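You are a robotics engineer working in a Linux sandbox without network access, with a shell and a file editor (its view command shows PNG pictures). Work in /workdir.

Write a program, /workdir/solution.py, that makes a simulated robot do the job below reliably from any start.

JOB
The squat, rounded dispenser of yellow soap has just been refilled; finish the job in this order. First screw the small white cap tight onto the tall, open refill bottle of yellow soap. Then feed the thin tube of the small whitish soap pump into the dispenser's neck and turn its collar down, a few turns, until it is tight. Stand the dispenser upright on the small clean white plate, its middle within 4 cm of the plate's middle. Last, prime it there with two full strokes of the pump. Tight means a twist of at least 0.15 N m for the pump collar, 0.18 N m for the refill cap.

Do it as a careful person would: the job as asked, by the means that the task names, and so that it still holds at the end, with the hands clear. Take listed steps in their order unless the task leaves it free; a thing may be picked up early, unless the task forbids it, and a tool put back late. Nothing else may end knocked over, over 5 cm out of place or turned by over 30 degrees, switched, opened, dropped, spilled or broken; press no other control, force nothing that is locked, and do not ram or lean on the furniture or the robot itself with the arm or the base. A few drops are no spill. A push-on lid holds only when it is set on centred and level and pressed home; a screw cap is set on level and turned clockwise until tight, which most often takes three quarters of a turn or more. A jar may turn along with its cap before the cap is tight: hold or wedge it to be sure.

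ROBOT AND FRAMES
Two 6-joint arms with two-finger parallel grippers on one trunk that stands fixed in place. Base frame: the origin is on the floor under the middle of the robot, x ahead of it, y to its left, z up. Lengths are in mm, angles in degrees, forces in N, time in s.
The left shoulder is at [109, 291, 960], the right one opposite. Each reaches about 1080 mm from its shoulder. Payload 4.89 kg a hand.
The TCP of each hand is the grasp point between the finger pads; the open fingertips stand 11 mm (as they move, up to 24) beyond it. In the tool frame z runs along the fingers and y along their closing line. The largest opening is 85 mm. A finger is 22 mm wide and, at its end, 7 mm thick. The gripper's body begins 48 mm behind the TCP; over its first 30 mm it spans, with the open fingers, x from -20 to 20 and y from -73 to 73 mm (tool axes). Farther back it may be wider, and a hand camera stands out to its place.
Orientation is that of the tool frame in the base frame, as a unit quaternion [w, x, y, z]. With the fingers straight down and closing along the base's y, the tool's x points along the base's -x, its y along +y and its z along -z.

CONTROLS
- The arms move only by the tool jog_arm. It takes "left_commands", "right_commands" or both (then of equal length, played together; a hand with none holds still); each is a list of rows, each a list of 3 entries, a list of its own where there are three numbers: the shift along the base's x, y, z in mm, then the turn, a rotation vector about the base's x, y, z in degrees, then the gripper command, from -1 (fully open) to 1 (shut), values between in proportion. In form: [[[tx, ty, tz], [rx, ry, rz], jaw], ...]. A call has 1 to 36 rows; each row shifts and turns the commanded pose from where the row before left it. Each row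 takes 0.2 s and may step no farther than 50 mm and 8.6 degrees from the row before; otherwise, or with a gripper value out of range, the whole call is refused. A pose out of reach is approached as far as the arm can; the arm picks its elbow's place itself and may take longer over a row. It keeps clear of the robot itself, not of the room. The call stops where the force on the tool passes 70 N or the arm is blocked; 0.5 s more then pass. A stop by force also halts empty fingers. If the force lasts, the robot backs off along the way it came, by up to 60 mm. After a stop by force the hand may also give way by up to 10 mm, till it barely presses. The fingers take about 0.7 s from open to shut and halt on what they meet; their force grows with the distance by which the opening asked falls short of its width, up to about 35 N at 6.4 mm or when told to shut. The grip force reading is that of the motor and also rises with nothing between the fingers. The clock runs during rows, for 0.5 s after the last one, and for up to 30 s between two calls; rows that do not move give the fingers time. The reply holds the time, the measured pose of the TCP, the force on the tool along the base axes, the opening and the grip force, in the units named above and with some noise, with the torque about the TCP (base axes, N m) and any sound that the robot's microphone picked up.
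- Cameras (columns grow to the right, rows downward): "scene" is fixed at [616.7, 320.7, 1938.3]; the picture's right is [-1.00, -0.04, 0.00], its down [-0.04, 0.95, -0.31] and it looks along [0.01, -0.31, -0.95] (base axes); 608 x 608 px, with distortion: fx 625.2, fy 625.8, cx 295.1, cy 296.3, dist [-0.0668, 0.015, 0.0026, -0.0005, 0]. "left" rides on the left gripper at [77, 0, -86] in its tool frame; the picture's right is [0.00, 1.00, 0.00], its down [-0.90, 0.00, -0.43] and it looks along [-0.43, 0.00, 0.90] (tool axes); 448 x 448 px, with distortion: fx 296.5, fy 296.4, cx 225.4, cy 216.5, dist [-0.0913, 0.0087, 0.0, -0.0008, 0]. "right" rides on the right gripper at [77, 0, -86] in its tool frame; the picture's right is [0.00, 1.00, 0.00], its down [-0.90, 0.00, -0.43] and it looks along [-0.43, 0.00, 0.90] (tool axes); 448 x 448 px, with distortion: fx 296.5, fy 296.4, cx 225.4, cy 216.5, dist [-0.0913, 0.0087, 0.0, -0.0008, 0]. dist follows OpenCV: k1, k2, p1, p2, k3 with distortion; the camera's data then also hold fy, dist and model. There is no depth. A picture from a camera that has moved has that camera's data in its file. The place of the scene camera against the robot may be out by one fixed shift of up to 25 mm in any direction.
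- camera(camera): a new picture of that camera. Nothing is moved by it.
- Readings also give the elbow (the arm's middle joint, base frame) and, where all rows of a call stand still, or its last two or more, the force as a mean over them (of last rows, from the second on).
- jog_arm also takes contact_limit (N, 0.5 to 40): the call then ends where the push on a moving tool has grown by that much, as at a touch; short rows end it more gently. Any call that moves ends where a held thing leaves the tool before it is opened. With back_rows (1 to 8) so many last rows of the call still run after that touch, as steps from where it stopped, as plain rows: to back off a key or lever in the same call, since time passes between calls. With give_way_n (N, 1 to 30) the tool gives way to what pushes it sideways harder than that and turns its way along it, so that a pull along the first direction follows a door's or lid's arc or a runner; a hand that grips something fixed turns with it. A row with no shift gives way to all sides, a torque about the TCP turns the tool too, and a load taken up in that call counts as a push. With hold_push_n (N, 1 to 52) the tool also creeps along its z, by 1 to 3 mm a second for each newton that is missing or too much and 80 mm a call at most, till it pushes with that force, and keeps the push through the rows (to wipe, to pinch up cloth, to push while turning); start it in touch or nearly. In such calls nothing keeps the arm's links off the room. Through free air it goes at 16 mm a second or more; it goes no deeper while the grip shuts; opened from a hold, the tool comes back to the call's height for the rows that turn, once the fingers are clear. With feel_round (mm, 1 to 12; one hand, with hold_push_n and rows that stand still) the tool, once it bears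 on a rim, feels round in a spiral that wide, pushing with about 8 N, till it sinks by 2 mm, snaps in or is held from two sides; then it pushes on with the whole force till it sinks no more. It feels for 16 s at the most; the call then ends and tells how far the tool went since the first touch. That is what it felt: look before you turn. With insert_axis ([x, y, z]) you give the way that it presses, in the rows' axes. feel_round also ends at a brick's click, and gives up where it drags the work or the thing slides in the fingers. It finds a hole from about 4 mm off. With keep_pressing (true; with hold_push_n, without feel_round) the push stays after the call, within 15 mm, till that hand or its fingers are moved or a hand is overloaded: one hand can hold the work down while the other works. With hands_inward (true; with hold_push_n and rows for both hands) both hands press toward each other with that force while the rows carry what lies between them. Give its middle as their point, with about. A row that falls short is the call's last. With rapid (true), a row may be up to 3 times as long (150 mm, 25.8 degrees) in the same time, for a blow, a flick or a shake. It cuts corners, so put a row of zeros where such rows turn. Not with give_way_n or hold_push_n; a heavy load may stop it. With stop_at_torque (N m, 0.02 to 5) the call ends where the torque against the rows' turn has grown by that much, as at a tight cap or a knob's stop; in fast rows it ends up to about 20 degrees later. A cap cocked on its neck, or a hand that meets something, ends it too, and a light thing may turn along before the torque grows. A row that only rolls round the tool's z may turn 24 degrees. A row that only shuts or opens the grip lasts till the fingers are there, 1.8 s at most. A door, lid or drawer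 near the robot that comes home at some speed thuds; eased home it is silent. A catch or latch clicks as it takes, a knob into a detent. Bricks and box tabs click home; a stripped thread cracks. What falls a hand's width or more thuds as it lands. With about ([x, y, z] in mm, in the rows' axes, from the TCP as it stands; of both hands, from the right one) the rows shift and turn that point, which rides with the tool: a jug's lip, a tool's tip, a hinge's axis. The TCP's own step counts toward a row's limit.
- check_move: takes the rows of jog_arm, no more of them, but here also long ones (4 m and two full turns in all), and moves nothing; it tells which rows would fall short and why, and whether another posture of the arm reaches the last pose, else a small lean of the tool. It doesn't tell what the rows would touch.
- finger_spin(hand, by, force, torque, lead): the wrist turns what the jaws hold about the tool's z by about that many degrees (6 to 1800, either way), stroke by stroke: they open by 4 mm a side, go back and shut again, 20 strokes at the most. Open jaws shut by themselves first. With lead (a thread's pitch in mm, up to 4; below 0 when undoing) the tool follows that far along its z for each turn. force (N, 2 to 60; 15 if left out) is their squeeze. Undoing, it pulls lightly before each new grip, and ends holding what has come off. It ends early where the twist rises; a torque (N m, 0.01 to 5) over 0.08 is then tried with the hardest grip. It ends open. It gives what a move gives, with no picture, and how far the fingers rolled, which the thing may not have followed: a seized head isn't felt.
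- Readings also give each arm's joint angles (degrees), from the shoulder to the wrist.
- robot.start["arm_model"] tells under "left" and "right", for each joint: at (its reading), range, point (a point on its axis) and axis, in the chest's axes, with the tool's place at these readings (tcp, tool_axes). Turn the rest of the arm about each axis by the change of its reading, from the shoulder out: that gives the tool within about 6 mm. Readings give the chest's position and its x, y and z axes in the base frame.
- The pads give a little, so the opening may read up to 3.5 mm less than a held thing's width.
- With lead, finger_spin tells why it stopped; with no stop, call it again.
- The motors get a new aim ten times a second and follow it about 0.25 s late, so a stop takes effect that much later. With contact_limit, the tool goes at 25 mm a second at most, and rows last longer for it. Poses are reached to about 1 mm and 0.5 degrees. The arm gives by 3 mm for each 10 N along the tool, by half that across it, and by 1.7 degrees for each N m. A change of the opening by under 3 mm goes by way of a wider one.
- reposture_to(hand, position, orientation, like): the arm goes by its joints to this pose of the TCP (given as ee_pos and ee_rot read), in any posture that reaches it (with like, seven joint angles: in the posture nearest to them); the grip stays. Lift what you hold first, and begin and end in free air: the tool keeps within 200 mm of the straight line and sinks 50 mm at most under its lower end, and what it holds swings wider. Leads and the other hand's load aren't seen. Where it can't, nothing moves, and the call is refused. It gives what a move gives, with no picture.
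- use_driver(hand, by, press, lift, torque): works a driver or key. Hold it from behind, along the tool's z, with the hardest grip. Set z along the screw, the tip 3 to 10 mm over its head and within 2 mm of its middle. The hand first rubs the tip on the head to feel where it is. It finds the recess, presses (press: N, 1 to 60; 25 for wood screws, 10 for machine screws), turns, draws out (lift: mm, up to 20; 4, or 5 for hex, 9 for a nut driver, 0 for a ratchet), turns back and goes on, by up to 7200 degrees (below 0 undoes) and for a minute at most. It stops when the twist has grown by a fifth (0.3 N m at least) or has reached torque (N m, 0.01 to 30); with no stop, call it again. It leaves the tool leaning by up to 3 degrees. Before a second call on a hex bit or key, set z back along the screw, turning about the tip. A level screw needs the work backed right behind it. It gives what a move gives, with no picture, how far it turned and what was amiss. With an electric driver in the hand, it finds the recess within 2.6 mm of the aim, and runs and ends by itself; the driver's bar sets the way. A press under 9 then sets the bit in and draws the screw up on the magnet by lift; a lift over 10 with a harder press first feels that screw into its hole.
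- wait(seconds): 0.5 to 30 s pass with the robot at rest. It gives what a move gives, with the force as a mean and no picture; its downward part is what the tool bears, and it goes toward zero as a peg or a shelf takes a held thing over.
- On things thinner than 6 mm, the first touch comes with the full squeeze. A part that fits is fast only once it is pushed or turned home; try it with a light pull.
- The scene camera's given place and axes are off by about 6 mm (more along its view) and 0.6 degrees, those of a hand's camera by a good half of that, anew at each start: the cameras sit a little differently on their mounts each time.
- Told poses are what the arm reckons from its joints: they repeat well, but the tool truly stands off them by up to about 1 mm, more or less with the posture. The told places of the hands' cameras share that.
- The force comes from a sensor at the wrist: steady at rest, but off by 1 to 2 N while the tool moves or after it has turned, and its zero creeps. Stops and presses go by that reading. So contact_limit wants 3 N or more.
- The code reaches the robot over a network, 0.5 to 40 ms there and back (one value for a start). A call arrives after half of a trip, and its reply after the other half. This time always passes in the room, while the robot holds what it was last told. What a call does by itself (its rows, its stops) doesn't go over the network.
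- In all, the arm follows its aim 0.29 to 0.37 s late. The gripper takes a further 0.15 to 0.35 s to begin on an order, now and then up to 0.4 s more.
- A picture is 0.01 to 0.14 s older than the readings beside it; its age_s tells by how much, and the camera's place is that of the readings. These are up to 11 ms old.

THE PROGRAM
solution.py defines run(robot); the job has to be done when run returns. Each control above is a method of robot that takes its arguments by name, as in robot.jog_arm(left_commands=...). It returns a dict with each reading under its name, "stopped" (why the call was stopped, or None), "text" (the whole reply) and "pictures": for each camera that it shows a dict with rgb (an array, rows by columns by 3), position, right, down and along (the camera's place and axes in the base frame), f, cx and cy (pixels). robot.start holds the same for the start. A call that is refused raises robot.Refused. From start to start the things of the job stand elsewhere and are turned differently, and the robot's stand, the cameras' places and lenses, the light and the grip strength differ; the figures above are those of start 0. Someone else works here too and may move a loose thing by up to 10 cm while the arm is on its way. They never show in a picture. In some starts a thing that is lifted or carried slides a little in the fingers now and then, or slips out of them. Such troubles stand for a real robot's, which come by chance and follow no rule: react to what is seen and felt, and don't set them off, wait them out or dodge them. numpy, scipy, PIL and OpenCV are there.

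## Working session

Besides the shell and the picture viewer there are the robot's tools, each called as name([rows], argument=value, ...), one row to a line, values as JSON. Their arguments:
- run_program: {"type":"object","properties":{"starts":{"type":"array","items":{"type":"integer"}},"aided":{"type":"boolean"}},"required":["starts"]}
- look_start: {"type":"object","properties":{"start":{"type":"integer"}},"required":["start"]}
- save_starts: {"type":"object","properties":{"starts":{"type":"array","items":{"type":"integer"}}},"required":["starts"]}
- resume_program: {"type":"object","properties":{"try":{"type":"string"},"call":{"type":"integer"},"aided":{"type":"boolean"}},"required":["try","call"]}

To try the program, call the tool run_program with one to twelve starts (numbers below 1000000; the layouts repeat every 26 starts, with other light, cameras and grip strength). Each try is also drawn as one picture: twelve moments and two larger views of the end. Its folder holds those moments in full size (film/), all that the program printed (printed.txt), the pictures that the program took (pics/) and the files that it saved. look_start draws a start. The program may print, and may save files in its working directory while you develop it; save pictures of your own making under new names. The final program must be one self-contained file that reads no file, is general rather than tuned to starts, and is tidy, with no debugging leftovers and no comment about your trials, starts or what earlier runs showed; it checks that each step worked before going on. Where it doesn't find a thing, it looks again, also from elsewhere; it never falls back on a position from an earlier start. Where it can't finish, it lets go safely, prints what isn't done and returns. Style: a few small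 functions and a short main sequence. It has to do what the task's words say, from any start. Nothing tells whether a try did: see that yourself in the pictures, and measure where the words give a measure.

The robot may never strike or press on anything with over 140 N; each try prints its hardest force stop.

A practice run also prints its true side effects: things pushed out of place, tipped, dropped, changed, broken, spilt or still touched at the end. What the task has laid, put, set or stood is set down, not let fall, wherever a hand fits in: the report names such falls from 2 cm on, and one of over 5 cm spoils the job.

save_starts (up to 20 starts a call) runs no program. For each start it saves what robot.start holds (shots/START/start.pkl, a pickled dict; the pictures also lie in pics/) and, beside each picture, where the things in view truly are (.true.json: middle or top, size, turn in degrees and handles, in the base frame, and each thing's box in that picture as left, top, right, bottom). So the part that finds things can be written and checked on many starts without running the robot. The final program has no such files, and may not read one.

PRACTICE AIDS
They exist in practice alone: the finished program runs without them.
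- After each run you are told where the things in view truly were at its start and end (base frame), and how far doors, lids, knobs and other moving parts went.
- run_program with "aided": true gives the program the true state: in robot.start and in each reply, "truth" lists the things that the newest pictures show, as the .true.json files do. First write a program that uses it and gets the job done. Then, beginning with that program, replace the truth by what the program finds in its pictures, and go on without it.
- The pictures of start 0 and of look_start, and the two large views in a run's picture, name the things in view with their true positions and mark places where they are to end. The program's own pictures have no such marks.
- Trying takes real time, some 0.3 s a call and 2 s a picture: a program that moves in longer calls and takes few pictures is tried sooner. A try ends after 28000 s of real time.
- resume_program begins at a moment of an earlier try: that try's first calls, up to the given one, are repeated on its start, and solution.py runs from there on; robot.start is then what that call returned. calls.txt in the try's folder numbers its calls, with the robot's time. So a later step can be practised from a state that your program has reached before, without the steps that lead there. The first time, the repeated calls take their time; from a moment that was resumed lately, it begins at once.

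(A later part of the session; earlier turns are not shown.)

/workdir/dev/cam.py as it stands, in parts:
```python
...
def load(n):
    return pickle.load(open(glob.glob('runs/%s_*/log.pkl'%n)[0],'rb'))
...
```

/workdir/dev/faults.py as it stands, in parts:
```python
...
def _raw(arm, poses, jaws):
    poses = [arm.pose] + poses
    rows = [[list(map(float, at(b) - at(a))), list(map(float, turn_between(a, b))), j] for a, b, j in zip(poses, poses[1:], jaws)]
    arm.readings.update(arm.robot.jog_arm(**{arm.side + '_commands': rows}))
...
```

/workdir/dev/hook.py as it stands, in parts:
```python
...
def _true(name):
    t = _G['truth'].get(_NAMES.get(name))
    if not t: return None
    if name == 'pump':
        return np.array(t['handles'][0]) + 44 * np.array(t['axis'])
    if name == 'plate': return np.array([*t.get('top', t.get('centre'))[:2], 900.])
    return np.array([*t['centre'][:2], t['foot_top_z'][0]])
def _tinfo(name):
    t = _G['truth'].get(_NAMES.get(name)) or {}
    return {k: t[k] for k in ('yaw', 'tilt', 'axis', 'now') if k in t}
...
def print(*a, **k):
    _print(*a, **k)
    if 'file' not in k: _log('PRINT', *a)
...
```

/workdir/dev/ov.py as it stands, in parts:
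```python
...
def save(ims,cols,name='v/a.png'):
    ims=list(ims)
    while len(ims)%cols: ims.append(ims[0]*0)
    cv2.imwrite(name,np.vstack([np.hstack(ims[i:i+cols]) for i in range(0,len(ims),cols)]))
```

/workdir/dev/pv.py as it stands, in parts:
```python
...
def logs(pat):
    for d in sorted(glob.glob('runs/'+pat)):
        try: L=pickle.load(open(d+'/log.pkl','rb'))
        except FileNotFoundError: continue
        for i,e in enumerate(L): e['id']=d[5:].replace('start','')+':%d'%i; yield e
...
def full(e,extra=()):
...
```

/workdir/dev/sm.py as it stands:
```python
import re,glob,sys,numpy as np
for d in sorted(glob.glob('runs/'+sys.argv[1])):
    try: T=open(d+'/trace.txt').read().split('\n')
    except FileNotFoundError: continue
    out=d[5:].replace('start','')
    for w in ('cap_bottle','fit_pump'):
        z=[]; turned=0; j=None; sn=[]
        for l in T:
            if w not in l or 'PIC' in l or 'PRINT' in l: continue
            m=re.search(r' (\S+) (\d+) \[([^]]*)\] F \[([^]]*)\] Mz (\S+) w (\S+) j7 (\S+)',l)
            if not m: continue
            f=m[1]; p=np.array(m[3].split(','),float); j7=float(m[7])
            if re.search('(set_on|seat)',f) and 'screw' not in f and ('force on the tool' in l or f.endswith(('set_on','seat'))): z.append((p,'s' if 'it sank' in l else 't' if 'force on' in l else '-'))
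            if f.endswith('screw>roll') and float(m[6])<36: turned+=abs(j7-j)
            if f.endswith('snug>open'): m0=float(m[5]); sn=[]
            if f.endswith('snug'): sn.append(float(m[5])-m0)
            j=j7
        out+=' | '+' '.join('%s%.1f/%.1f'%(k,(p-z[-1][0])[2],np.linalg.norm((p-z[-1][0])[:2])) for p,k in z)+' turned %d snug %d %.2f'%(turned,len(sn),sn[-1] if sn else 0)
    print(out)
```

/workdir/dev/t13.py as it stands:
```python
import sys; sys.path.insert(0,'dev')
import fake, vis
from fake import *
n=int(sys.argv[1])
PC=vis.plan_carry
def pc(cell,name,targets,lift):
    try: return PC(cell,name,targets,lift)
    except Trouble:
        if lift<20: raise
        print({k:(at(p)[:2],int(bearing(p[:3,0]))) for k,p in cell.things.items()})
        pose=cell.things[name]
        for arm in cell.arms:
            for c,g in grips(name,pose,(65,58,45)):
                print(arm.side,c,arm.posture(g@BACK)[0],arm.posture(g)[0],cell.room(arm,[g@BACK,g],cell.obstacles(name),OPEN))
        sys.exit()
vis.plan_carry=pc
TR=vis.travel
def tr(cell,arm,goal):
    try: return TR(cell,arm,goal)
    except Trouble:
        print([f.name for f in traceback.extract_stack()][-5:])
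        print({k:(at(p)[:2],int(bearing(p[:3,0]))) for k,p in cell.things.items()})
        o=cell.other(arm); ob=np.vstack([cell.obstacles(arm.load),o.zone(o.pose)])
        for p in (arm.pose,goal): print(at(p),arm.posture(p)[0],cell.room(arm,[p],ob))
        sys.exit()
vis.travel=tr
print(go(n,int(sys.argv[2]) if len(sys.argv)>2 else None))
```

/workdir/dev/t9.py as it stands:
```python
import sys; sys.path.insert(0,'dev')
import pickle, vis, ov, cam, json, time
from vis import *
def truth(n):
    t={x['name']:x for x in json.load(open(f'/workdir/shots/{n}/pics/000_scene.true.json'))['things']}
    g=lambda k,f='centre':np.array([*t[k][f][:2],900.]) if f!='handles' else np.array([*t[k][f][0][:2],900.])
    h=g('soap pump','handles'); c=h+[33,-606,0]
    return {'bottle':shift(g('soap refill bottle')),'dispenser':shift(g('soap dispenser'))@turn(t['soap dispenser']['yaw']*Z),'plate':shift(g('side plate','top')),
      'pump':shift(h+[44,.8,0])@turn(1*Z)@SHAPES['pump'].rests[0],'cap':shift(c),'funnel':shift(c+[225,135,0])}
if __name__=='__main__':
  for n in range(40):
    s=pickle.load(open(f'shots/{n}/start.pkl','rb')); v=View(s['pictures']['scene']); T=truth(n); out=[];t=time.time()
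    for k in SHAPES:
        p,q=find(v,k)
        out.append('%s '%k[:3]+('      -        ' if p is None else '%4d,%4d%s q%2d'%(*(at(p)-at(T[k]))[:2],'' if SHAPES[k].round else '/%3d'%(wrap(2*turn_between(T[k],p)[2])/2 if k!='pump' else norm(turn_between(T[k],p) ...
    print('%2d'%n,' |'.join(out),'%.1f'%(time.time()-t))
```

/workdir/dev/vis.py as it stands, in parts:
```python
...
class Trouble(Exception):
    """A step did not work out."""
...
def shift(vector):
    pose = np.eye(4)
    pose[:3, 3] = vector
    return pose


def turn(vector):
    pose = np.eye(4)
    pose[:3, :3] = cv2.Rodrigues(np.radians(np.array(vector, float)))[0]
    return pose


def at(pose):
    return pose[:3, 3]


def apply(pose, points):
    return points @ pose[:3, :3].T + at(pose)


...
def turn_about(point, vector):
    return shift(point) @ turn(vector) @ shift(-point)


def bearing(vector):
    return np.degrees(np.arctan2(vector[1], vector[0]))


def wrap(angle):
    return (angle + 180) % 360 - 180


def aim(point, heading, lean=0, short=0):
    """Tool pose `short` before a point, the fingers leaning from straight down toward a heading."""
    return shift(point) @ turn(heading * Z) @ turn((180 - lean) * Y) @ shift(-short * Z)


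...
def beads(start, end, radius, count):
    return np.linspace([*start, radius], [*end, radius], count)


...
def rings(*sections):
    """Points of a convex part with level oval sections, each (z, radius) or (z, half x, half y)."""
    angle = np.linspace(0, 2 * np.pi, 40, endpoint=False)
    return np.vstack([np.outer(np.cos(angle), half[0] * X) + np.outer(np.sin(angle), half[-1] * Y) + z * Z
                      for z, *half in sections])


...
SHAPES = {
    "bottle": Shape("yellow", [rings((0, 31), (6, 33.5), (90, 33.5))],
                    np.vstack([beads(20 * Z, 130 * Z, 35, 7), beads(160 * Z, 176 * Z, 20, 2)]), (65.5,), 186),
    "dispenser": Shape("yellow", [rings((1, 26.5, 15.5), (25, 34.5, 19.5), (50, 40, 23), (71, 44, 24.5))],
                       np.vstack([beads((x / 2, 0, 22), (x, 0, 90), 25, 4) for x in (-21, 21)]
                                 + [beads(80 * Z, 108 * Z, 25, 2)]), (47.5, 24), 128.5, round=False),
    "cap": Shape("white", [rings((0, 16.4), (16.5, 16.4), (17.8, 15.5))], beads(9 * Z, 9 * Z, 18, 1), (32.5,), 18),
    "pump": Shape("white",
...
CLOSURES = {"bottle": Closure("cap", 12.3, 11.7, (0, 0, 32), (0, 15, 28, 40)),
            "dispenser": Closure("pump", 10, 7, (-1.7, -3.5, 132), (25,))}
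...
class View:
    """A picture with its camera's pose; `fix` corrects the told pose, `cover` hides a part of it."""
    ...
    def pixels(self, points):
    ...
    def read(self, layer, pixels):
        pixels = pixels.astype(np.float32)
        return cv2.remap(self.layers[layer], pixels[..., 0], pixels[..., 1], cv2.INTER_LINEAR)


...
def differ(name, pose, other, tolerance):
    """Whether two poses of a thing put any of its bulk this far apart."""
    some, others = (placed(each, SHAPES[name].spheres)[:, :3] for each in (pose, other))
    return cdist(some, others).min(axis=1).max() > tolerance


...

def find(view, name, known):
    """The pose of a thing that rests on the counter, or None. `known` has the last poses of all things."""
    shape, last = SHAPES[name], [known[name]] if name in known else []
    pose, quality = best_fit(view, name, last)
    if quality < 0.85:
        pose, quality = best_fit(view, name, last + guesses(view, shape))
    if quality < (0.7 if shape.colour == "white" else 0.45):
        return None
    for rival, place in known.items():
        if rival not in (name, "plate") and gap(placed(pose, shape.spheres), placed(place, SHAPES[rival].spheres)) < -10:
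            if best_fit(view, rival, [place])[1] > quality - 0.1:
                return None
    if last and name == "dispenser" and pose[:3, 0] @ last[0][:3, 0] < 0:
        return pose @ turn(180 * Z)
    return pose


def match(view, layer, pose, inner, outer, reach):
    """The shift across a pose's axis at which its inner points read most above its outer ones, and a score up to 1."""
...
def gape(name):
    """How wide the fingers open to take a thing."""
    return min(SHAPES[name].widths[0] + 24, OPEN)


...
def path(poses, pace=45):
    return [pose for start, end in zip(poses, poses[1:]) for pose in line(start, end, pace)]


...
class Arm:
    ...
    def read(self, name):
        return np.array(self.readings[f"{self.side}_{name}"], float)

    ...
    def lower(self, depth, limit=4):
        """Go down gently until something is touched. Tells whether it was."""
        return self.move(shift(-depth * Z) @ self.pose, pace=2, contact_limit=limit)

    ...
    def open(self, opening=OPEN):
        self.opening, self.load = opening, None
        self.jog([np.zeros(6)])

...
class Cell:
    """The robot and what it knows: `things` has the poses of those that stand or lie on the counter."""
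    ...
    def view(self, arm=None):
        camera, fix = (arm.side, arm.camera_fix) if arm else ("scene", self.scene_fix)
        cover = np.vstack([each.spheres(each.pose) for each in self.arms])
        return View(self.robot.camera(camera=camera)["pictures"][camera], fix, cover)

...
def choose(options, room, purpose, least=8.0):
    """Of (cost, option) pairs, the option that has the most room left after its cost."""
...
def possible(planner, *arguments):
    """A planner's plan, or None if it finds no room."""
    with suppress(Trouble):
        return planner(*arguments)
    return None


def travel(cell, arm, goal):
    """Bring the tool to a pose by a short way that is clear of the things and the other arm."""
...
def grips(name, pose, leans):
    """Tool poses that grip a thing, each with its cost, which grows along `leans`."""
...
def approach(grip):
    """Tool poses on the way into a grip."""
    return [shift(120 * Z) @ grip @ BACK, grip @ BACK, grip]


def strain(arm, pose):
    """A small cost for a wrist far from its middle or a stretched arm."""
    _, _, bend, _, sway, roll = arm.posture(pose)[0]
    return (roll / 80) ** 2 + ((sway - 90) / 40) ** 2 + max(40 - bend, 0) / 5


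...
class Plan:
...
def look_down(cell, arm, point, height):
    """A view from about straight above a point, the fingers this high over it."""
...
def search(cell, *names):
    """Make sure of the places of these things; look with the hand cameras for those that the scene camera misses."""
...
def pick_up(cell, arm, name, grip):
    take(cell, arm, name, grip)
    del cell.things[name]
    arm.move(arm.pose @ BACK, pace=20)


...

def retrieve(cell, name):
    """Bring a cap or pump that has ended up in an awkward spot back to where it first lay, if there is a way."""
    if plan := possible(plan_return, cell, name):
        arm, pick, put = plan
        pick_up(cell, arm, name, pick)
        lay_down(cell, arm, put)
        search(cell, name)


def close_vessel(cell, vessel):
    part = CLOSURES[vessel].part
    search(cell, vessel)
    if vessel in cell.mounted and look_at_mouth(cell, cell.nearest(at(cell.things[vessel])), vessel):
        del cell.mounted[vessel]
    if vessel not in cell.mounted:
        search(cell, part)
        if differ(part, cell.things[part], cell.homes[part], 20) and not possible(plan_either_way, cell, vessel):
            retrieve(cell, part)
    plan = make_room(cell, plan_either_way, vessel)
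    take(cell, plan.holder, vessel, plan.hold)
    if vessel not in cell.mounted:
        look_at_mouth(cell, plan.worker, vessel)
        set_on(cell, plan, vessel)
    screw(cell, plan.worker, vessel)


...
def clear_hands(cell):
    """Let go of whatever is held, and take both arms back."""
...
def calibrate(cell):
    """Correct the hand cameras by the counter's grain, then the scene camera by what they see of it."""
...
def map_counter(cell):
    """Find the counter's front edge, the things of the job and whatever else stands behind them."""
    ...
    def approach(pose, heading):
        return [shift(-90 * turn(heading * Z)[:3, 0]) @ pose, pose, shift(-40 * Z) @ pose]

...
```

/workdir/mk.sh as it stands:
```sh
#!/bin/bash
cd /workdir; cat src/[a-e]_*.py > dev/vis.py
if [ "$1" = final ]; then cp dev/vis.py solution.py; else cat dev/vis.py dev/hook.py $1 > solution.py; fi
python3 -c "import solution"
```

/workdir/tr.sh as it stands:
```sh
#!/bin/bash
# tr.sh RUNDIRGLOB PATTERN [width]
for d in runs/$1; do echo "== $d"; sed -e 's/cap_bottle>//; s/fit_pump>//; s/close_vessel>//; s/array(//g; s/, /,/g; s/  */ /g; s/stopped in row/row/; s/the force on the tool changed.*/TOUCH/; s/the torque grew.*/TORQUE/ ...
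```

```bash
cd /workdir && python3 - <<'EOF'
import sys; sys.path.insert(0,'dev'); from ed import *
fun(D,'plan_return','''
def plan_return(cell, name):
    """The arm and its tool poses at grip and release that bring a cap or pump back to where it first lay."""
    pose, home, obstacles = cell.things[name], cell.homes[name], cell.obstacles(name)
    yaw, options = 0 if SHAPES[name].round else bearing(home[:3, 2]) - bearing(pose[:3, 2]), []
    for arm, (cost, pick), skew in product(cell.arms, grips(name, pose, (0, 20, -20, 40)), (0, 25, -25)):
        put = shift(at(home - pose)) @ turn_about(at(pose), (yaw + skew) * Z) @ pick
        options.append((cost + strain(arm, pick) + strain(arm, put) + abs(skew) / 5, (arm, pick, put)))

    def room(option):
        return min(cell.room(option[0], approach(grip), obstacles, gape(name)) for grip in option[1:])

    return choose(options, room, f"get at the {name}", least=-4)
''')
EOF
./mk.sh; python3 dev/t13.py 25 1039;  python3 dev/fake.py 1000 1052 > v/f.txt; grep '!!' v/f.txt | cut -c1-160
```

```text
{'bottle': (array([685., -11.]), 0), 'dispenser': (array([606., 175.]), 28), 'plate': (array([893.,  56.]), 0), 'funnel': (array([ 905., -165.]), 0)}
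left 0 [-38.  20. 122. 182. 147.  45.] [-30.  28. 120. 195. 141.  35.] -inf
left 0 [   3.   60.   25.   23.   66. -168.] [   0.   48.   53.   39.   64. -167.] -inf
left 3 [-36.  15. 121. 169. 140.  49.] [-29.  23. 119. 183. 136.  40.] -inf
left 3 [   2.   53.   34.   33.   67. -165.] [  -1.   44.   58.   47.   65. -163.] 44.593288556202765
left 6 [-31.   8. 115. 150. 128.  51.] [-25.  16. 116. 163. 125.  45.] 77.0526695296636
left 6 [   0.   42.   48.   49.   70. -159.] [  -2.   36.   67.   62.   69. -157.] 77.0526695296636
right 0 [-43.  31. 109. 205. 103.   6.] [-41.  41.  98. 203. 101.   5.] 27.294225943953506
right 0 [ -35.   77.    0.   12.   84. -177.] [ -36.   78.    0.   13.   84. -177.] -inf
right 3 [-43.  27. 107. 191. 102.   7.] [-41.  37.  97. 192. 100.   7.] 44.593288556202765
right 3 [ -36.   75.    0.   17.   84. -177.] [ -36.   76.    0.   18.   84. -176.] -inf
right 6 [-42.  24.  99. 167.  99.   9.] [-40.  34.  92. 170.  98.   8.] 77.0526695296636
right 6 [ -36.   71.    0.   27.   85. -175.] [ -36.   74.    0.   29.   85. -175.] -inf
6 1020 sim 90 pics 17 cpu 15.5 pump [818. 362.] !!fit_pump: there is no room to turn the pump !!Not done: screw the pump into the dispenser; stand the dispenser
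15 1029 sim 89 pics 17 cpu 20.3 pump [785. -86.] !!fit_pump: there is no room to hold the dispenser !!Not done: screw the pump into the dispenser; stand the dis
18 1032 sim 89 pics 17 cpu 15.5 pump [ 704. -181.] !!fit_pump: there is no room to hold the dispenser !!Not done: screw the pump into the dispenser; stand the d
11 1051 sim 88 pics 17 cpu 17.2 pump [730.  72.] !!fit_pump: there is no room to pick the pump up !!Not done: screw the pump into the dispenser; stand the dispe
```

```bash
cd /workdir && python3 - <<'EOF'
import sys; sys.path.insert(0,'dev'); from ed import *
fun(E,'lay_down','''
def lay_down(cell, arm, grip):
    """Lay the held part on the counter: at this tool pose or, if there is no way there, right below the hand."""
    try:
        travel(cell, arm, shift(50 * Z) @ grip)
    finally:
        if arm.load:
            arm.lower((arm.pose - grip)[2, 3])
''')
EOF
cat > dev/x3.py <<'EOF'
def _run(robot):
    c = Cell(robot); R = c.arms[1]
    clear_hands(c); calibrate(c); map_counter(c); home = at(c.things['cap']).copy()
    for h, v in ((210, 0), (210, 0), (120, 30), (170, 30), (210, 20), (100, 40), (210, 40), (150, 0), (200, 30)):
        g = choose([(k + strain(R, g), g) for k, g in grips('cap', c.things['cap'], (0, 20))], lambda g: c.room(R, approach(g), c.obstacles('cap'), 56), 'x', least=0)
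        pick_up(c, R, 'cap', g); p0 = at(R.pose @ R.hold)
        travel(c, R, shift(home + (0, -60 - 2 * v, h) - p0) @ R.pose)
        P = [shift((0, v * i, 0)) @ R.pose for i in range(1, 5)]
        _raw(R, P + [P[-1]] * 8, [-.4] * 12); R.open(60); travel(c, R, R.rest); c.view()
        try: search(c, 'cap')
        except Trouble as t: print(t)
        print(h, v, _true('cap') - home, _tinfo('cap'), at(c.things['cap']) - home if 'cap' in c.things else None)
        if _tinfo('cap')['tilt'] > 20 or 'cap' not in c.things:
            for hh in (260, 90): look_down(c, R, _true('cap'), hh)
            break
EOF
./mk.sh "dev/faults.py dev/x3.py"
```

```text
(no output)
```

run_program(starts=[0,7,25], aided=true)

```text
start 0: the program ran to its end; ended at 84 s after 53 calls; force stops 0; side effects: soap refill/cap was dropped, not set down; picture: runs/017_start0/film.png
truly, at the start (base frame, mm): soap refill bottle middle [658.0, 108.0, 993.0], turned -138.0 degrees; soap dispenser middle [708.0, 256.0, 965.0], turned 139.0 degrees; side plate top [940.0, 80.0, 906.0], turned -90.0 degrees; soap pump middle [703.0, 351.0, 912.0], slid to -0.0 (shut 0.0, open 11.0); pump collar middle [785.0, 358.0, 914.0], turned -89.0 degrees
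truly, at the end (base frame, mm): soap refill bottle middle [658.0, 108.0, 993.0], turned -138.0 degrees; soap dispenser middle [708.0, 256.0, 965.0], turned 139.0 degrees; side plate top [940.0, 80.0, 906.0], turned -90.0 degrees; soap pump middle [703.0, 351.0, 912.0], slid to -0.0 (shut 0.0, open 11.0); refill cap middle [731.0, -260.0, 909.0], turned 88.0 degrees; kitchen scale tare button middle [879.0, -355.0, 919.0], slid to -0.0 (shut 0.0, open 2.0); kitchen scale middle [965.0, -300.0, 909.0], turned -90.0 degrees; teaspoon middle [880.0, -460.0, 907.0], turned -82.0 degrees; top right drawer unit drawer middle [870.0, -355.0, 768.0], slid to 0.0 (shut 0.0, open 575.0); funnel middle [955.0, -115.0, 962.0], turned -90.0 degrees; kettle switch middle [964.0, -535.0, 938.0], turned to 0.0 degrees (shut 0.0, open 14.0); kettle middle [1045.0, -594.0, 1014.0], turned -140.0 degrees; kettle base middle [1069.0, -574.0, 911.0], turned -140.0 degrees; side plate middle [940.0, 80.0, 910.0], turned -90.0 degrees; dial middle [1210.0, -265.0, 948.0], turned to 0.0 degrees (shut 0.0, open 355.0)
truly, parts that move: soap pump slides from 0 (shut) to 11 (open) mm: -0 at the start, -0 to -0 on the way, -0 at the end; dishwasher program dial turns from 0 (shut) to 240 (open) degrees: 0 at the start, 0 to 0 on the way, 0 at the end; dishwasher power button slides from 0 (shut) to 2 (open) mm: -0 at the start, -0 to -0 on the way, -0 at the end; dishwasher start button slides from 0 (shut) to 2 (open) mm: -0 at the start, -0 to -0 on the way, -0 at the end; kitchen scale tare button slides from 0 (shut) to 2 (open) mm: -0 at the start, -0 to -0 on the way, -0 at the end; top right drawer unit drawer slides from 0 (shut) to 575 (open) mm: 0 at the start, 0 to 0 on the way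, 0 at the end; kettle switch turns from 0 (shut) to 14 (open) degrees: 0 at the start, 0 to 0 on the way, 0 at the end; dial turns from 0 (shut) to 355 (open) degrees: 0 at the start, 0 to 0 on the way, 0 at the end
210 0 [ -0.8 -59.6   0. ] {'yaw': -90.0, 'tilt': 0} [ -0.3 -60.6   0. ]
210 0 [ 1.2 -8.6  0. ] {'yaw': 88.0, 'tilt': 180} [  1.5 -11.5   0. ]
sim time 84.3

start 7: the program ran to its end; ended at 84 s after 53 calls; force stops 0; side effects: soap refill/cap was dropped, not set down; picture: runs/017_start7/film.png
truly, at the start (base frame, mm): soap refill bottle middle [663.0, -65.0, 993.0], turned 67.0 degrees; soap dispenser middle [725.0, 177.0, 965.0], turned 167.0 degrees; side plate top [890.0, 30.0, 906.0], turned -90.0 degrees; soap pump middle [653.0, 301.0, 912.0], slid to -0.0 (shut 0.0, open 11.0); pump collar middle [735.0, 308.0, 914.0], turned -89.0 degrees; refill cap middle [680.0, -300.0, 909.0], turned -90.0 degrees
truly, at the end (base frame, mm): soap refill bottle middle [663.0, -65.0, 993.0], turned 67.0 degrees; soap dispenser middle [725.0, 177.0, 965.0], turned 167.0 degrees; side plate top [890.0, 30.0, 906.0], turned -90.0 degrees; soap pump middle [653.0, 301.0, 912.0], slid to -0.0 (shut 0.0, open 11.0); refill cap middle [667.0, -406.0, 909.0], turned 60.0 degrees; kitchen scale tare button middle [829.0, -405.0, 919.0], slid to -0.0 (shut 0.0, open 2.0); teaspoon middle [830.0, -510.0, 907.0], turned -82.0 degrees; kitchen scale middle [915.0, -350.0, 909.0], turned -90.0 degrees; kettle switch middle [914.0, -585.0, 938.0], turned to 0.0 degrees (shut 0.0, open 14.0); funnel middle [905.0, -165.0, 962.0], turned -90.0 degrees; kettle middle [995.0, -644.0, 1014.0], turned -140.0 degrees; kettle base middle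 [1019.0, -624.0, 911.0], turned -140.0 degrees; kitchen timer middle [1160.0, -315.0, 917.0], turned -85.0 degrees
truly, parts that move: soap pump slides from 0 (shut) to 11 (open) mm: -0 at the start, -0 to -0 on the way, -0 at the end; dishwasher program dial turns from 0 (shut) to 240 (open) degrees: 0 at the start, 0 to 0 on the way, 0 at the end; dishwasher power button slides from 0 (shut) to 2 (open) mm: -0 at the start, -0 to -0 on the way, -0 at the end; dishwasher start button slides from 0 (shut) to 2 (open) mm: -0 at the start, -0 to -0 on the way, -0 at the end; kitchen scale tare button slides from 0 (shut) to 2 (open) mm: -0 at the start, -0 to -0 on the way, -0 at the end; kettle switch turns from 0 (shut) to 14 (open) degrees: 0 at the start, 0 to 0 on the way, 0 at the end; dial turns from 0 (shut) to 355 (open) degrees: 0 at the start, 0 to 0 on the way, 0 at the end
210 0 [ -1.1 -60.7   0. ] {'yaw': -90.0, 'tilt': 0} [ -1.3 -61.6   0. ]
210 0 [ -12.1 -104.7    0. ] {'yaw': 60.0, 'tilt': 180} [ -12.7 -108.1    0. ]
sim time 83.9

start 25: the program ran to its end; ended at 63 s after 40 calls; force stops 0; side effects: none; picture: runs/017_start25/film.png
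truly, at the start (base frame, mm): soap refill bottle middle [685.0, -11.0, 993.0], turned 66.0 degrees; soap dispenser middle [566.0, 255.0, 965.0], turned -1.0 degrees; side plate top [893.0, 56.0, 906.0], turned 88.0 degrees; soap pump middle [653.0, 301.0, 912.0], slid to -0.0 (shut 0.0, open 11.0)
truly, at the end (base frame, mm): soap refill bottle middle [685.0, -11.0, 993.0], turned 66.0 degrees; soap dispenser middle [566.0, 255.0, 965.0], turned -1.0 degrees; side plate top [893.0, 56.0, 906.0], turned 88.0 degrees; soap pump middle [653.0, 301.0, 912.0], slid to -0.0 (shut 0.0, open 11.0); refill cap middle [680.0, -320.0, 909.0], turned 85.0 degrees; kitchen scale tare button middle [829.0, -405.0, 919.0], slid to -0.0 (shut 0.0, open 2.0); kitchen scale middle [915.0, -350.0, 909.0], turned -90.0 degrees; funnel middle [905.0, -165.0, 962.0], turned -90.0 degrees; teaspoon middle [830.0, -510.0, 907.0], turned -82.0 degrees; side plate middle [893.0, 56.0, 910.0], turned 88.0 degrees; measuring jug middle [1130.0, -150.0, 972.0], turned -110.0 degrees
truly, parts that move: soap pump slides from 0 (shut) to 11 (open) mm: -0 at the start, -0 to -0 on the way, -0 at the end; dishwasher program dial turns from 0 (shut) to 240 (open) degrees: 0 at the start, 0 to 0 on the way, 0 at the end; dishwasher power button slides from 0 (shut) to 2 (open) mm: -0 at the start, -0 to -0 on the way, -0 at the end; dishwasher start button slides from 0 (shut) to 2 (open) mm: -0 at the start, -0 to -0 on the way, -0 at the end; kitchen scale tare button slides from 0 (shut) to 2 (open) mm: -0 at the start, -0 to -0 on the way, -0 at the end; kettle switch turns from 0 (shut) to 14 (open) degrees: 0 at the start, 0 to 0 on the way, 0 at the end; dial turns from 0 (shut)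 to 355 (open) degrees: 0 at the start, 0 to 0 on the way, 0 at the end
210 0 [ -1.3 -18.3  -0. ] {'yaw': 85.0, 'tilt': 180} [  0.5 -21.5   0. ]
sim time 62.9
```

```bash
cd /workdir && cat > dev/t28.py <<'EOF'
import sys; sys.path.insert(0,'dev')
from pv import *
ims=[]
for e in logs(sys.argv[1]):
    t=e['truth'].get('refill cap')
    if t and e['cam']!='scene' and (e['where'].endswith('take') or 'look_down' in e['where']) and 'cap' in e['things'] and t['centre'][2]<930:
        v=view(e); u=v.pixels(np.array([t['centre']],float))[0]
        if not (0<u[0]<448 and 0<u[1]<448): continue
        im=cv2.resize(cv2.getRectSubPix(np.array(e['pic']['rgb'])[:,:,::-1].copy(),(90,90),tuple(u)),None,fx=3,fy=3,interpolation=cv2.INTER_CUBIC)
        cv2.putText(im,e['id']+' %d'%t['tilt'],(3,14),0,.5,(255,255,0),1); ims.append(im)
print(len(ims)); ov.save(ims[:12],6)
EOF
python3 dev/t28.py '017*'
```

```text
11
```

View /workdir/v/a.png

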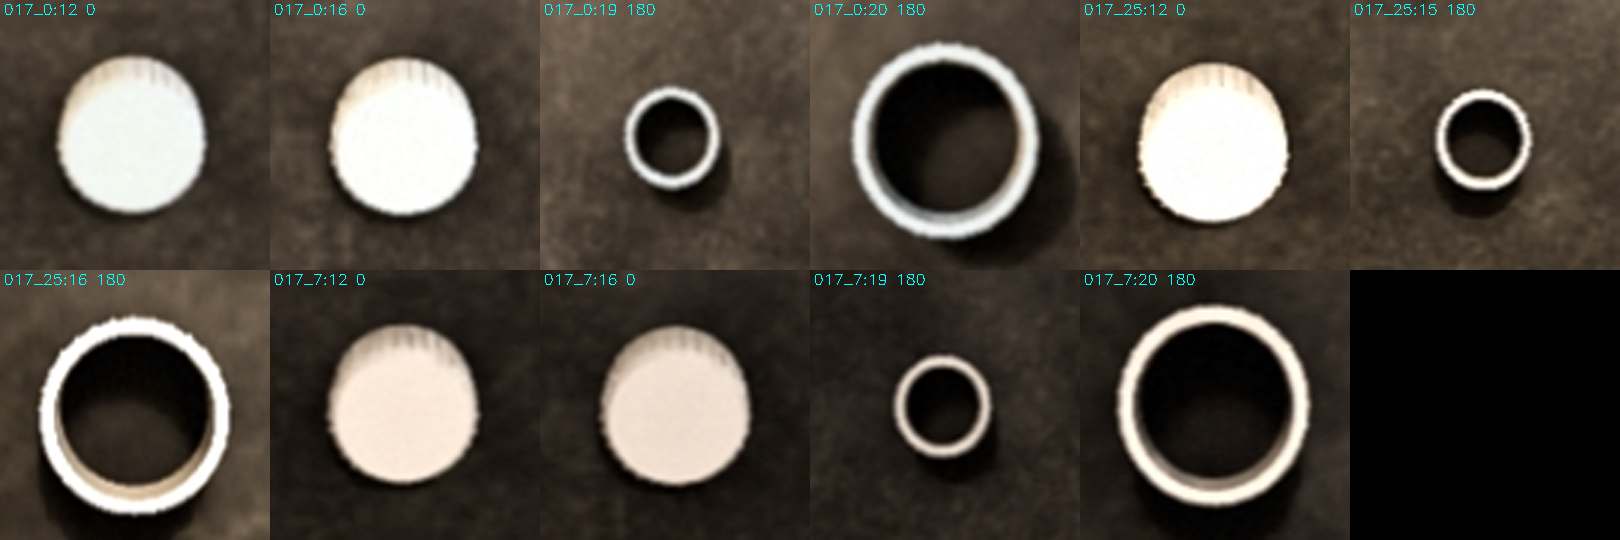

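```bash
cd /workdir && python3 - <<'EOF'
import sys; sys.path.insert(0,'dev'); from ed import *
sub(A,'''beads(9 * Z, 9 * Z, 18, 1), (32.5,), 18),''','''beads(9 * Z, 9 * Z, 18, 1), (32.5,), 18,
                 (np.eye(4), shift(16.4 * Z) @ turn(90 * Y))),''')
sub(B,'''        return pose @ turn(180 * Z)
    return pose
''','''        return pose @ turn(180 * Z)
    if name == "cap" and abs(pose[2, 2]) > 0.9 and looks_hollow(view, pose) != (pose[2, 2] < 0):
        return pose @ turn_about(9 * Z, 180 * X)
    return pose
''')
sub(B,'''def find(view, name, known):''','''def looks_hollow(view, pose):
    """Whether a cap that lies flat is as dark in its middle as the counter around it."""
    middle, around = (np.median(view.read("white", view.pixels(apply(pose, rings((9, radius))[None])))) for radius in (2, 28))
    return middle < 1.6 * around


def find(view, name, known):''')
fun(D,'plan_return','''
def ways_home(name, pose, home):
    """Costs and tool poses at grip and release that bring a cap or pump back to where it first lay."""
    yaw = 0 if SHAPES[name].round else bearing(home[:3, 2]) - bearing(pose[:3, 2])
    for (cost, pick), skew in product(grips(name, pose, (0, 20, -20, 40)), (0, 25, -25)):
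        yield cost + abs(skew) / 5, pick, shift(at(home - pose)) @ turn_about(at(pose), (yaw + skew) * Z) @ pick


def quarter_turns(pose, home):
    """Costs and tool poses at grip and release that tip the cap from its top on its side, or from there upright."""
    axis, flat = pose[:3, 2], pose[2, 2] < -0.9
    start, end = apply(pose, (4 if flat else 14) * Z), at(home) + (16.4 if flat else 14) * Z
    headings = range(0, 360, 30)
    for first, second, roll in product(headings if flat else [bearing(-axis)], headings, (0, 180)):
        pick, put = (each @ turn(roll * Z) for each in (aim(start, first, 45, 19), aim(end, second, -45, 19)))
        yield abs(wrap(second - first)) / 45 + 10 * abs(put[0, 1]), pick, put


def plan_transfer(cell, name, ways):
    """The arm and its tool poses at grip and release for one of these ways to move a cap or pump."""
    def room(option):
        return min(cell.room(option[0], approach(grip), cell.obstacles(name), gape(name)) for grip in option[1:])

    return choose([(cost + strain(arm, pick) + strain(arm, put), (arm, pick, put))
                   for (cost, pick, put), arm in product(ways, cell.arms)], room, f"get at the {name}", least=-4)
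''')
fun(E,'retrieve','''
def transfer(cell, name, arm, pick, put):
    pick_up(cell, arm, name, pick)
    lay_down(cell, arm, put)
    cell.things[name] = put @ arm.hold
    search(cell, name)


def ready_part(cell, vessel):
    """Find a vessel's cap or pump. If it has fallen over or into an awkward spot, put it as it first lay."""
    name = CLOSURES[vessel].part
    home = cell.homes[name]
    search(cell, name)
    for _ in range(5):
        if name == "pump" or cell.things[name][2, 2] > 0.9:
            break
        transfer(cell, name, *plan_transfer(cell, name, quarter_turns(cell.things[name], home)))
    else:
        raise Trouble("the cap does not stay upright")
    if differ(name, cell.things[name], home, 20) and not possible(plan_either_way, cell, vessel):
        if plan := possible(plan_transfer, cell, name, ways_home(name, cell.things[name], home)):
            transfer(cell, name, *plan)
''')
sub(E,'''        search(cell, part)
        if differ(part, cell.things[part], cell.homes[part], 20) and not possible(plan_either_way, cell, vessel):
            retrieve(cell, part)
''','''        ready_part(cell, vessel)
''')
sub(E,'''def close_vessel(cell, vessel):
    part = CLOSURES[vessel].part''','''def close_vessel(cell, vessel):''')
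EOF
cat > dev/x2.py <<'EOF'
_PLAN = {177: [('dropat cap',), ('tilt pump', 5.5), ('tilt pump', -11), ('tilt pump', 0), ('slipin pump', (0, 0, 70)), ('rim', 1), ('rim', 0), ('rim', 1)],
         206: [('drop cap', 100, 4), ('slipin cap', (2, 0, 26)), ('dropat pump',), ('drop pump', 150, 8)],
         255: [('dropat cap',), ('dropat cap',), ('drop pump', 60, 10)]}
EOF
./mk.sh "dev/faults.py dev/x2.py"; cat > dev/t29.py <<'EOF'
import sys; sys.path.insert(0,'dev')
from t9 import *
from multiprocessing import Pool
def go(n):
    s=pickle.load(open(f'shots/{n}/start.pkl','rb')); v=View(s['pictures']['scene']); T=truth(n); K={}; out=''
    for k in SHAPES:
        p=find(v,k,K)
        if p is None: out+=' %s none'%k; continue
        K[k]=p
        if norm(at(p-T[k])[:2])>45 or (k=='cap' and p[2,2]<.9): out+=' %s %s %s'%(k,at(p-T[k]).round(),p[2,2].round())
    return out and '%d%s'%(n,out)
print([r for r in Pool(2).map(go,range(40)) if r])
EOF
python3 dev/t29.py
```

```text
['2 funnel [25. 41.  0.] 1.0', '9 dispenser none', '38 cap [11. -7. 16.] 0.0']
```

run_program(starts=[7,24,25], aided=true)

```text
start 7: the program ran to its end; ended at 113 s after 78 calls; force stops 0; side effects: none; picture: runs/018_start7/film.png
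truly, at the start (base frame, mm): soap refill bottle middle [663.0, -65.0, 993.0], turned 67.0 degrees; soap dispenser middle [725.0, 177.0, 965.0], turned 167.0 degrees; side plate top [890.0, 30.0, 906.0], turned -90.0 degrees; soap pump middle [653.0, 301.0, 912.0], slid to -0.0 (shut 0.0, open 11.0); pump collar middle [735.0, 308.0, 914.0], turned -89.0 degrees; refill cap middle [680.0, -300.0, 909.0], turned -90.0 degrees
truly, at the end (base frame, mm): soap refill bottle middle [663.0, -67.0, 993.0], turned 66.0 degrees; soap dispenser middle [725.0, 177.0, 965.0], turned 167.0 degrees; side plate top [890.0, 30.0, 906.0], turned -90.0 degrees; soap pump middle [653.0, 301.0, 912.0], slid to -0.0 (shut 0.0, open 11.0)
truly, parts that move: soap pump slides from 0 (shut) to 11 (open) mm: -0 at the start, -0 to -0 on the way, -0 at the end; dishwasher program dial turns from 0 (shut) to 240 (open) degrees: 0 at the start, 0 to 0 on the way, 0 at the end; dishwasher power button slides from 0 (shut) to 2 (open) mm: -0 at the start, -0 to -0 on the way, -0 at the end; dishwasher start button slides from 0 (shut) to 2 (open) mm: -0 at the start, -0 to -0 on the way, -0 at the end; kitchen scale tare button slides from 0 (shut) to 2 (open) mm: -0 at the start, -0 to -0 on the way, -0 at the end; kettle switch turns from 0 (shut) to 14 (open) degrees: 0 at the start, 0 to 0 on the way, 0 at the end; top right drawer unit drawer slides from 0 (shut) to 575 (open) mm: 0 at the start, 0 to 0 on the way, 0 at the end; kettle lid turns from 0 (shut) to 82 (open) degrees: -0 at the start, -0 to -0 on the way, -0 at the end
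cap_bottle: the cap has slipped
cap_bottle: there is no room to get at the cap
cap_bottle: there is no room to get at the cap
cap_bottle: there is no room to get at the cap
cap_bottle: there is no room to get at the cap
cap_bottle: there is no room to get at the cap
cap_bottle: there is no room to get at the cap
cap_bottle: there is no room to get at the cap
cap_bottle: there is no room to get at the cap
Not done: screw the cap onto the refill bottle; leave the refill bottle in its place; screw the pump into the dispenser; stand the dispenser on the plate; prime the pump with two strokes; leave the dispenser on the plate
sim time 109.5

start 24: the program ran to its end; ended at 555 s after 303 calls; force stops 0; side effects: soap/cap on the floor; soap/cap was dropped, not set down; soap refill/cap was dropped, not set down; picture: runs/018_start24/film.png
truly, at the start (base frame, mm): soap refill bottle middle [636.0, -135.0, 993.0], turned 60.0 degrees; soap dispenser middle [614.0, 206.0, 965.0], turned 146.0 degrees; side plate top [877.0, 63.0, 906.0], turned -15.0 degrees; soap pump middle [653.0, 301.0, 912.0], slid to -0.0 (shut 0.0, open 11.0); pump collar middle [735.0, 308.0, 914.0], turned -89.0 degrees
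truly, at the end (base frame, mm): soap refill bottle middle [638.0, -132.0, 993.0], turned 60.0 degrees; soap dispenser middle [656.0, 164.0, 965.0], turned -156.0 degrees; side plate top [877.0, 63.0, 906.0], turned -15.0 degrees; soap pump middle [284.0, 393.0, 13.0], slid to -0.0 (shut 0.0, open 11.0); refill cap middle [638.0, -132.0, 1079.0], turned -58.0 degrees
truly, parts that move: soap pump slides from 0 (shut) to 11 (open) mm: -0 at the start, -0 to -0 on the way, -0 at the end; dishwasher program dial turns from 0 (shut) to 240 (open) degrees: 0 at the start, 0 to 0 on the way, 0 at the end; dishwasher power button slides from 0 (shut) to 2 (open) mm: -0 at the start, -0 to -0 on the way, -0 at the end; kitchen scale tare button slides from 0 (shut) to 2 (open) mm: -0 at the start, -0 to -0 on the way, -0 at the end; kettle switch turns from 0 (shut) to 14 (open) degrees: 0 at the start, 0 to 0 on the way, 0 at the end; dial turns from 0 (shut) to 355 (open) degrees: 0 at the start, 0 to 0 on the way, 0 at the end
cap_bottle: the cap has slipped
cap_bottle: the cap has slipped
fit_pump: the pump has slipped
fit_pump: the pump has slipped
fit_pump: cannot find the pump
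fit_pump: there is no room to turn the pump
fit_pump: there is no room to turn the pump
fit_pump: there is no room to turn the pump
fit_pump: there is no room to turn the pump
fit_pump: there is no room to turn the pump
fit_pump: there is no room to turn the pump
Not done: screw the pump into the dispenser; stand the dispenser on the plate; prime the pump with two strokes; leave the dispenser on the plate
sim time 554.8

start 25: the program ran to its end; ended at 119 s after 78 calls; force stops 0; side effects: none; picture: runs/018_start25/film.png
truly, at the start (base frame, mm): soap refill bottle middle [685.0, -11.0, 993.0], turned 66.0 degrees; soap dispenser middle [566.0, 255.0, 965.0], turned -1.0 degrees; side plate top [893.0, 56.0, 906.0], turned 88.0 degrees; soap pump middle [653.0, 301.0, 912.0], slid to -0.0 (shut 0.0, open 11.0)
truly, at the end (base frame, mm): soap refill bottle middle [686.0, -14.0, 993.0], turned 65.0 degrees; soap dispenser middle [566.0, 255.0, 965.0], turned -1.0 degrees; side plate top [893.0, 56.0, 906.0], turned 88.0 degrees; soap pump middle [653.0, 301.0, 912.0], slid to -0.0 (shut 0.0, open 11.0)
truly, parts that move: soap pump slides from 0 (shut) to 11 (open) mm: -0 at the start, -0 to -0 on the way, -0 at the end; dishwasher program dial turns from 0 (shut) to 240 (open) degrees: 0 at the start, 0 to 0 on the way, 0 at the end; dishwasher power button slides from 0 (shut) to 2 (open) mm: -0 at the start, -0 to -0 on the way, -0 at the end; dishwasher start button slides from 0 (shut) to 2 (open) mm: -0 at the start, -0 to -0 on the way, -0 at the end; kitchen scale tare button slides from 0 (shut) to 2 (open) mm: -0 at the start, -0 to -0 on the way, -0 at the end; second right drawer unit drawer slides from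 0 (shut) to 575 (open) mm: 0 at the start, 0 to 0 on the way, 0 at the end
cap_bottle: the cap has slipped
cap_bottle: there is no room to get at the cap
cap_bottle: there is no room to get at the cap
cap_bottle: there is no room to get at the cap
cap_bottle: there is no room to get at the cap
cap_bottle: there is no room to get at the cap
cap_bottle: there is no room to get at the cap
cap_bottle: there is no room to get at the cap
cap_bottle: there is no room to get at the cap
Not done: screw the cap onto the refill bottle; leave the refill bottle in its place; screw the pump into the dispenser; stand the dispenser on the plate; prime the pump with two strokes; leave the dispenser on the plate
sim time 115.2
```

```bash
cd /workdir && ./tr.sh '018_*' 'FAULT|PRINT|heard|find cap|mouth' 190 | sed 's/_run>//' | awk '{k=$2 $3 $4 $5; if(k!=p) print; p=k}' | awk '!s[substr($0,7,44)]++' | head -44;  ./tr.sh '018_start24' 'find pump' 150 | awk '$1>330' | awk '!s[substr($0,7,24)]++'; python3 dev/sm.py '018*24'; python3 - <<'EOF'
import sys; sys.path.insert(0,'dev')
from pv import *
ov.save([full(list(logs('018_start%d'%n))[-1]) for n in (7,25,24)],3)
EOF
```

```text
== runs/018_start24
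 33.7 find cap ([ 680. ,-299.8, 900. ]),0,'q1.00') err [-0. 0.2 -0. ] {'yaw': -90.0,'tilt': 0}
 49.8 r look_at_mouth>look_down>travel>_move>move 12 [702.8,-158.2,1145.8] F [0.3,3.5,-1.3] Mz 0.0 w 85.3 j7 31.1 
 49.8 PIC 15 right look_at_mouth>look_down
 49.8 mouth [0.2 1.2 0. ]
 60.5 FAULT ('drop cap',100,4)
 64.2 r set_on>inspect_load>_raw 4 [652.0,-189.0,1124.1] F [0.3,-0.9,0.0] Mz 0.01 w 85.3 j7 2.3 cap err [-18.1 55. 197.5] [-86.0,0] ['heard: thud']
 68.0 PRINT cap_bottle: the cap has slipped
 78.4 find cap ([ 670.4,-243.5, 900. ]),0,'q1.00') err [ 0.4 0.5 -0. ] {'yaw': -86.0,'tilt': 0}
 92.6 PIC 22 right look_at_mouth>look_down
 92.6 mouth [0. 1.2 0. ]
 109.2 FAULT ('slipin cap',(2,0,26))
 117.8 PRINT cap_bottle: the cap has slipped
 131.6 r look_at_mouth>look_down>travel>_move>move 12 [704.1,-156.4,1145.3] F [0.0,4.1,-1.1] Mz -0.01 w 0.0 j7 31.0 
 131.6 PIC 27 right look_at_mouth>look_down
 131.6 mouth None
 249.0 l look_at_mouth>look_down>travel>_move>move 13 [722.1,143.9,1088.5] F [1.3,-0.7,-0.3] Mz -0.04 w 71.6 j7 -8.0 
 249.0 PIC 37 left look_at_mouth>look_down
 249.0 mouth [-0.8 2.4 0. ]
 262.6 FAULT ('dropat pump',)
 264.6 l set_on>inspect_load>_letgo>_raw 4 [665.7,258.7,1173.7] F [-2.6,-1.6,-3.7] Mz 0.13 w 48.3 j7 17.7 pump err [ 35.6 -21.9 238.7] [[-0.95,0.32,-0.01],-0.0] ['heard: thud']
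 268.3 PRINT fit_pump: the pump has slipped
 341.8 PIC 51 left look_at_mouth>look_down
 341.8 mouth [-1.1 2.8 0. ]
 352.3 FAULT ('drop pump',150,8)
 357.0 l set_on>inspect_load>_raw 8 [655.2,229.0,1164.5] F [-0.4,-0.4,-1.2] Mz 0.02 w 85.3 j7 20.0 pump err [ 359. -115.3 1085.2] [[-0.96,0.03,0.29],-0.0] ['heard: thud,thud,thud']
 405.5 PRINT fit_pump: cannot find the pump
 428.0 PRINT fit_pump: there is no room to turn the pump
 554.8 PRINT Not done: screw the pump into the dispenser; stand the dispenser on the plate; prime the pump with two strokes; leave the dispenser on the plate
== runs/018_start25
 34.5 find cap ([ 681.5,-301.5, 900. ]),0,'q1.00') err [ 1.5 -1.5 0. ] {'yaw': -90.0,'tilt': 0}
 51.2 mouth [1.8 0.5 0. ]
 66.3 FAULT ('dropat cap',)
 68.2 r set_on>inspect_load>_letgo>_raw 4 [605.8,65.3,1132.7] F [-0.3,0.8,-0.1] Mz 0.03 w 53.2 j7 5.9 cap err [-11. -22.7 205.4] [120.0,180] ['heard: thud']
 83.0 find cap ([617.5, 87.8,918. ]),0,'q1.00') err [ 0.5 -0.2 18. ] {'yaw': 120.0,'tilt': 180}
 115.2 find cap ([ 677.9,-300.4, 916.2]),-91,'q1.00') err [-7.1 -0.4 18.2] {'yaw': 90.0,'tilt': 90}
 115.2 PRINT cap_bottle: there is no room to get at the cap
 115.2 PRINT Not done: screw the cap onto the refill bottle; leave the refill bottle in its place; screw the pump into the dispenser; stand the dispenser on the plate; prime the pump with tw
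== runs/018_start7
 34.2 find cap ([ 679.1,-301.5, 900. ]),0,'q1.00') err [-0.9 -1.5 0. ] {'yaw': -90.0,'tilt': 0}
 34.2 find cap ([ 679.1,-301.4, 900. ]),0,'q1.00') err [-0.9 -1.4 0. ] {'yaw': -90.0,'tilt': 0}
 51.0 mouth [-0.8 -1.5 0. ]
 66.4 r set_on>inspect_load>_letgo>_raw 4 [622.9,-146.5,1133.9] F [0.2,0.3,-0.3] Mz -0.02 w 52.8 j7 3.8 cap err [-37.8 188.7 206.4] [107.0,180] ['heard: thud']
 80.5 find cap ([ 661. ,-338.6, 918. ]),0,'q1.00') err [-1. -3.6 18. ] {'yaw': 107.0,'tilt': 180}
== runs/018_start24
 371.4 find pump None {'axis': [-1.0,-0.09,0.0],'now': -0.0}
 421.4 find pump ([1056.5, 363.7, 914. ]),22,'q0.63') err [809.5 -20.4 900. ] {'axis': [-1.0,-0.09,0.0],'now': -0.0}
 446.6 find pump ([1023.8, 489.5, 914. ]),-177,'q0.72') err [776.8 105.5 900. ] {'axis': [-1.0,-0.09,0.0],'now': -0.0}
 471.7 find pump ([1018.3, 489.2, 914. ]),-177,'q0.68') err [771.3 105.1 900. ] {'axis': [-1.0,-0.09,0.0],'now': -0.0}
 501.8 find pump ([1049.2, 355.6, 914. ]),7,'q0.74') err [802.2 -28.4 900. ] {'axis': [-1.0,-0.09,0.0],'now': -0.0}
 524.9 find pump ([1024.5, 489.2, 914. ]),-177,'q0.68') err [777.5 105.1 900. ] {'axis': [-1.0,-0.09,0.0],'now': -0.0}
 548.4 find pump ([1025.8, 489. , 914. ]),-177,'q0.69') err [778.8 105. 900. ] {'axis': [-1.0,-0.09,0.0],'now': -0.0}
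018_24 |  turned 628 snug 3 0.44 |  turned 0 snug 0 0.00
```

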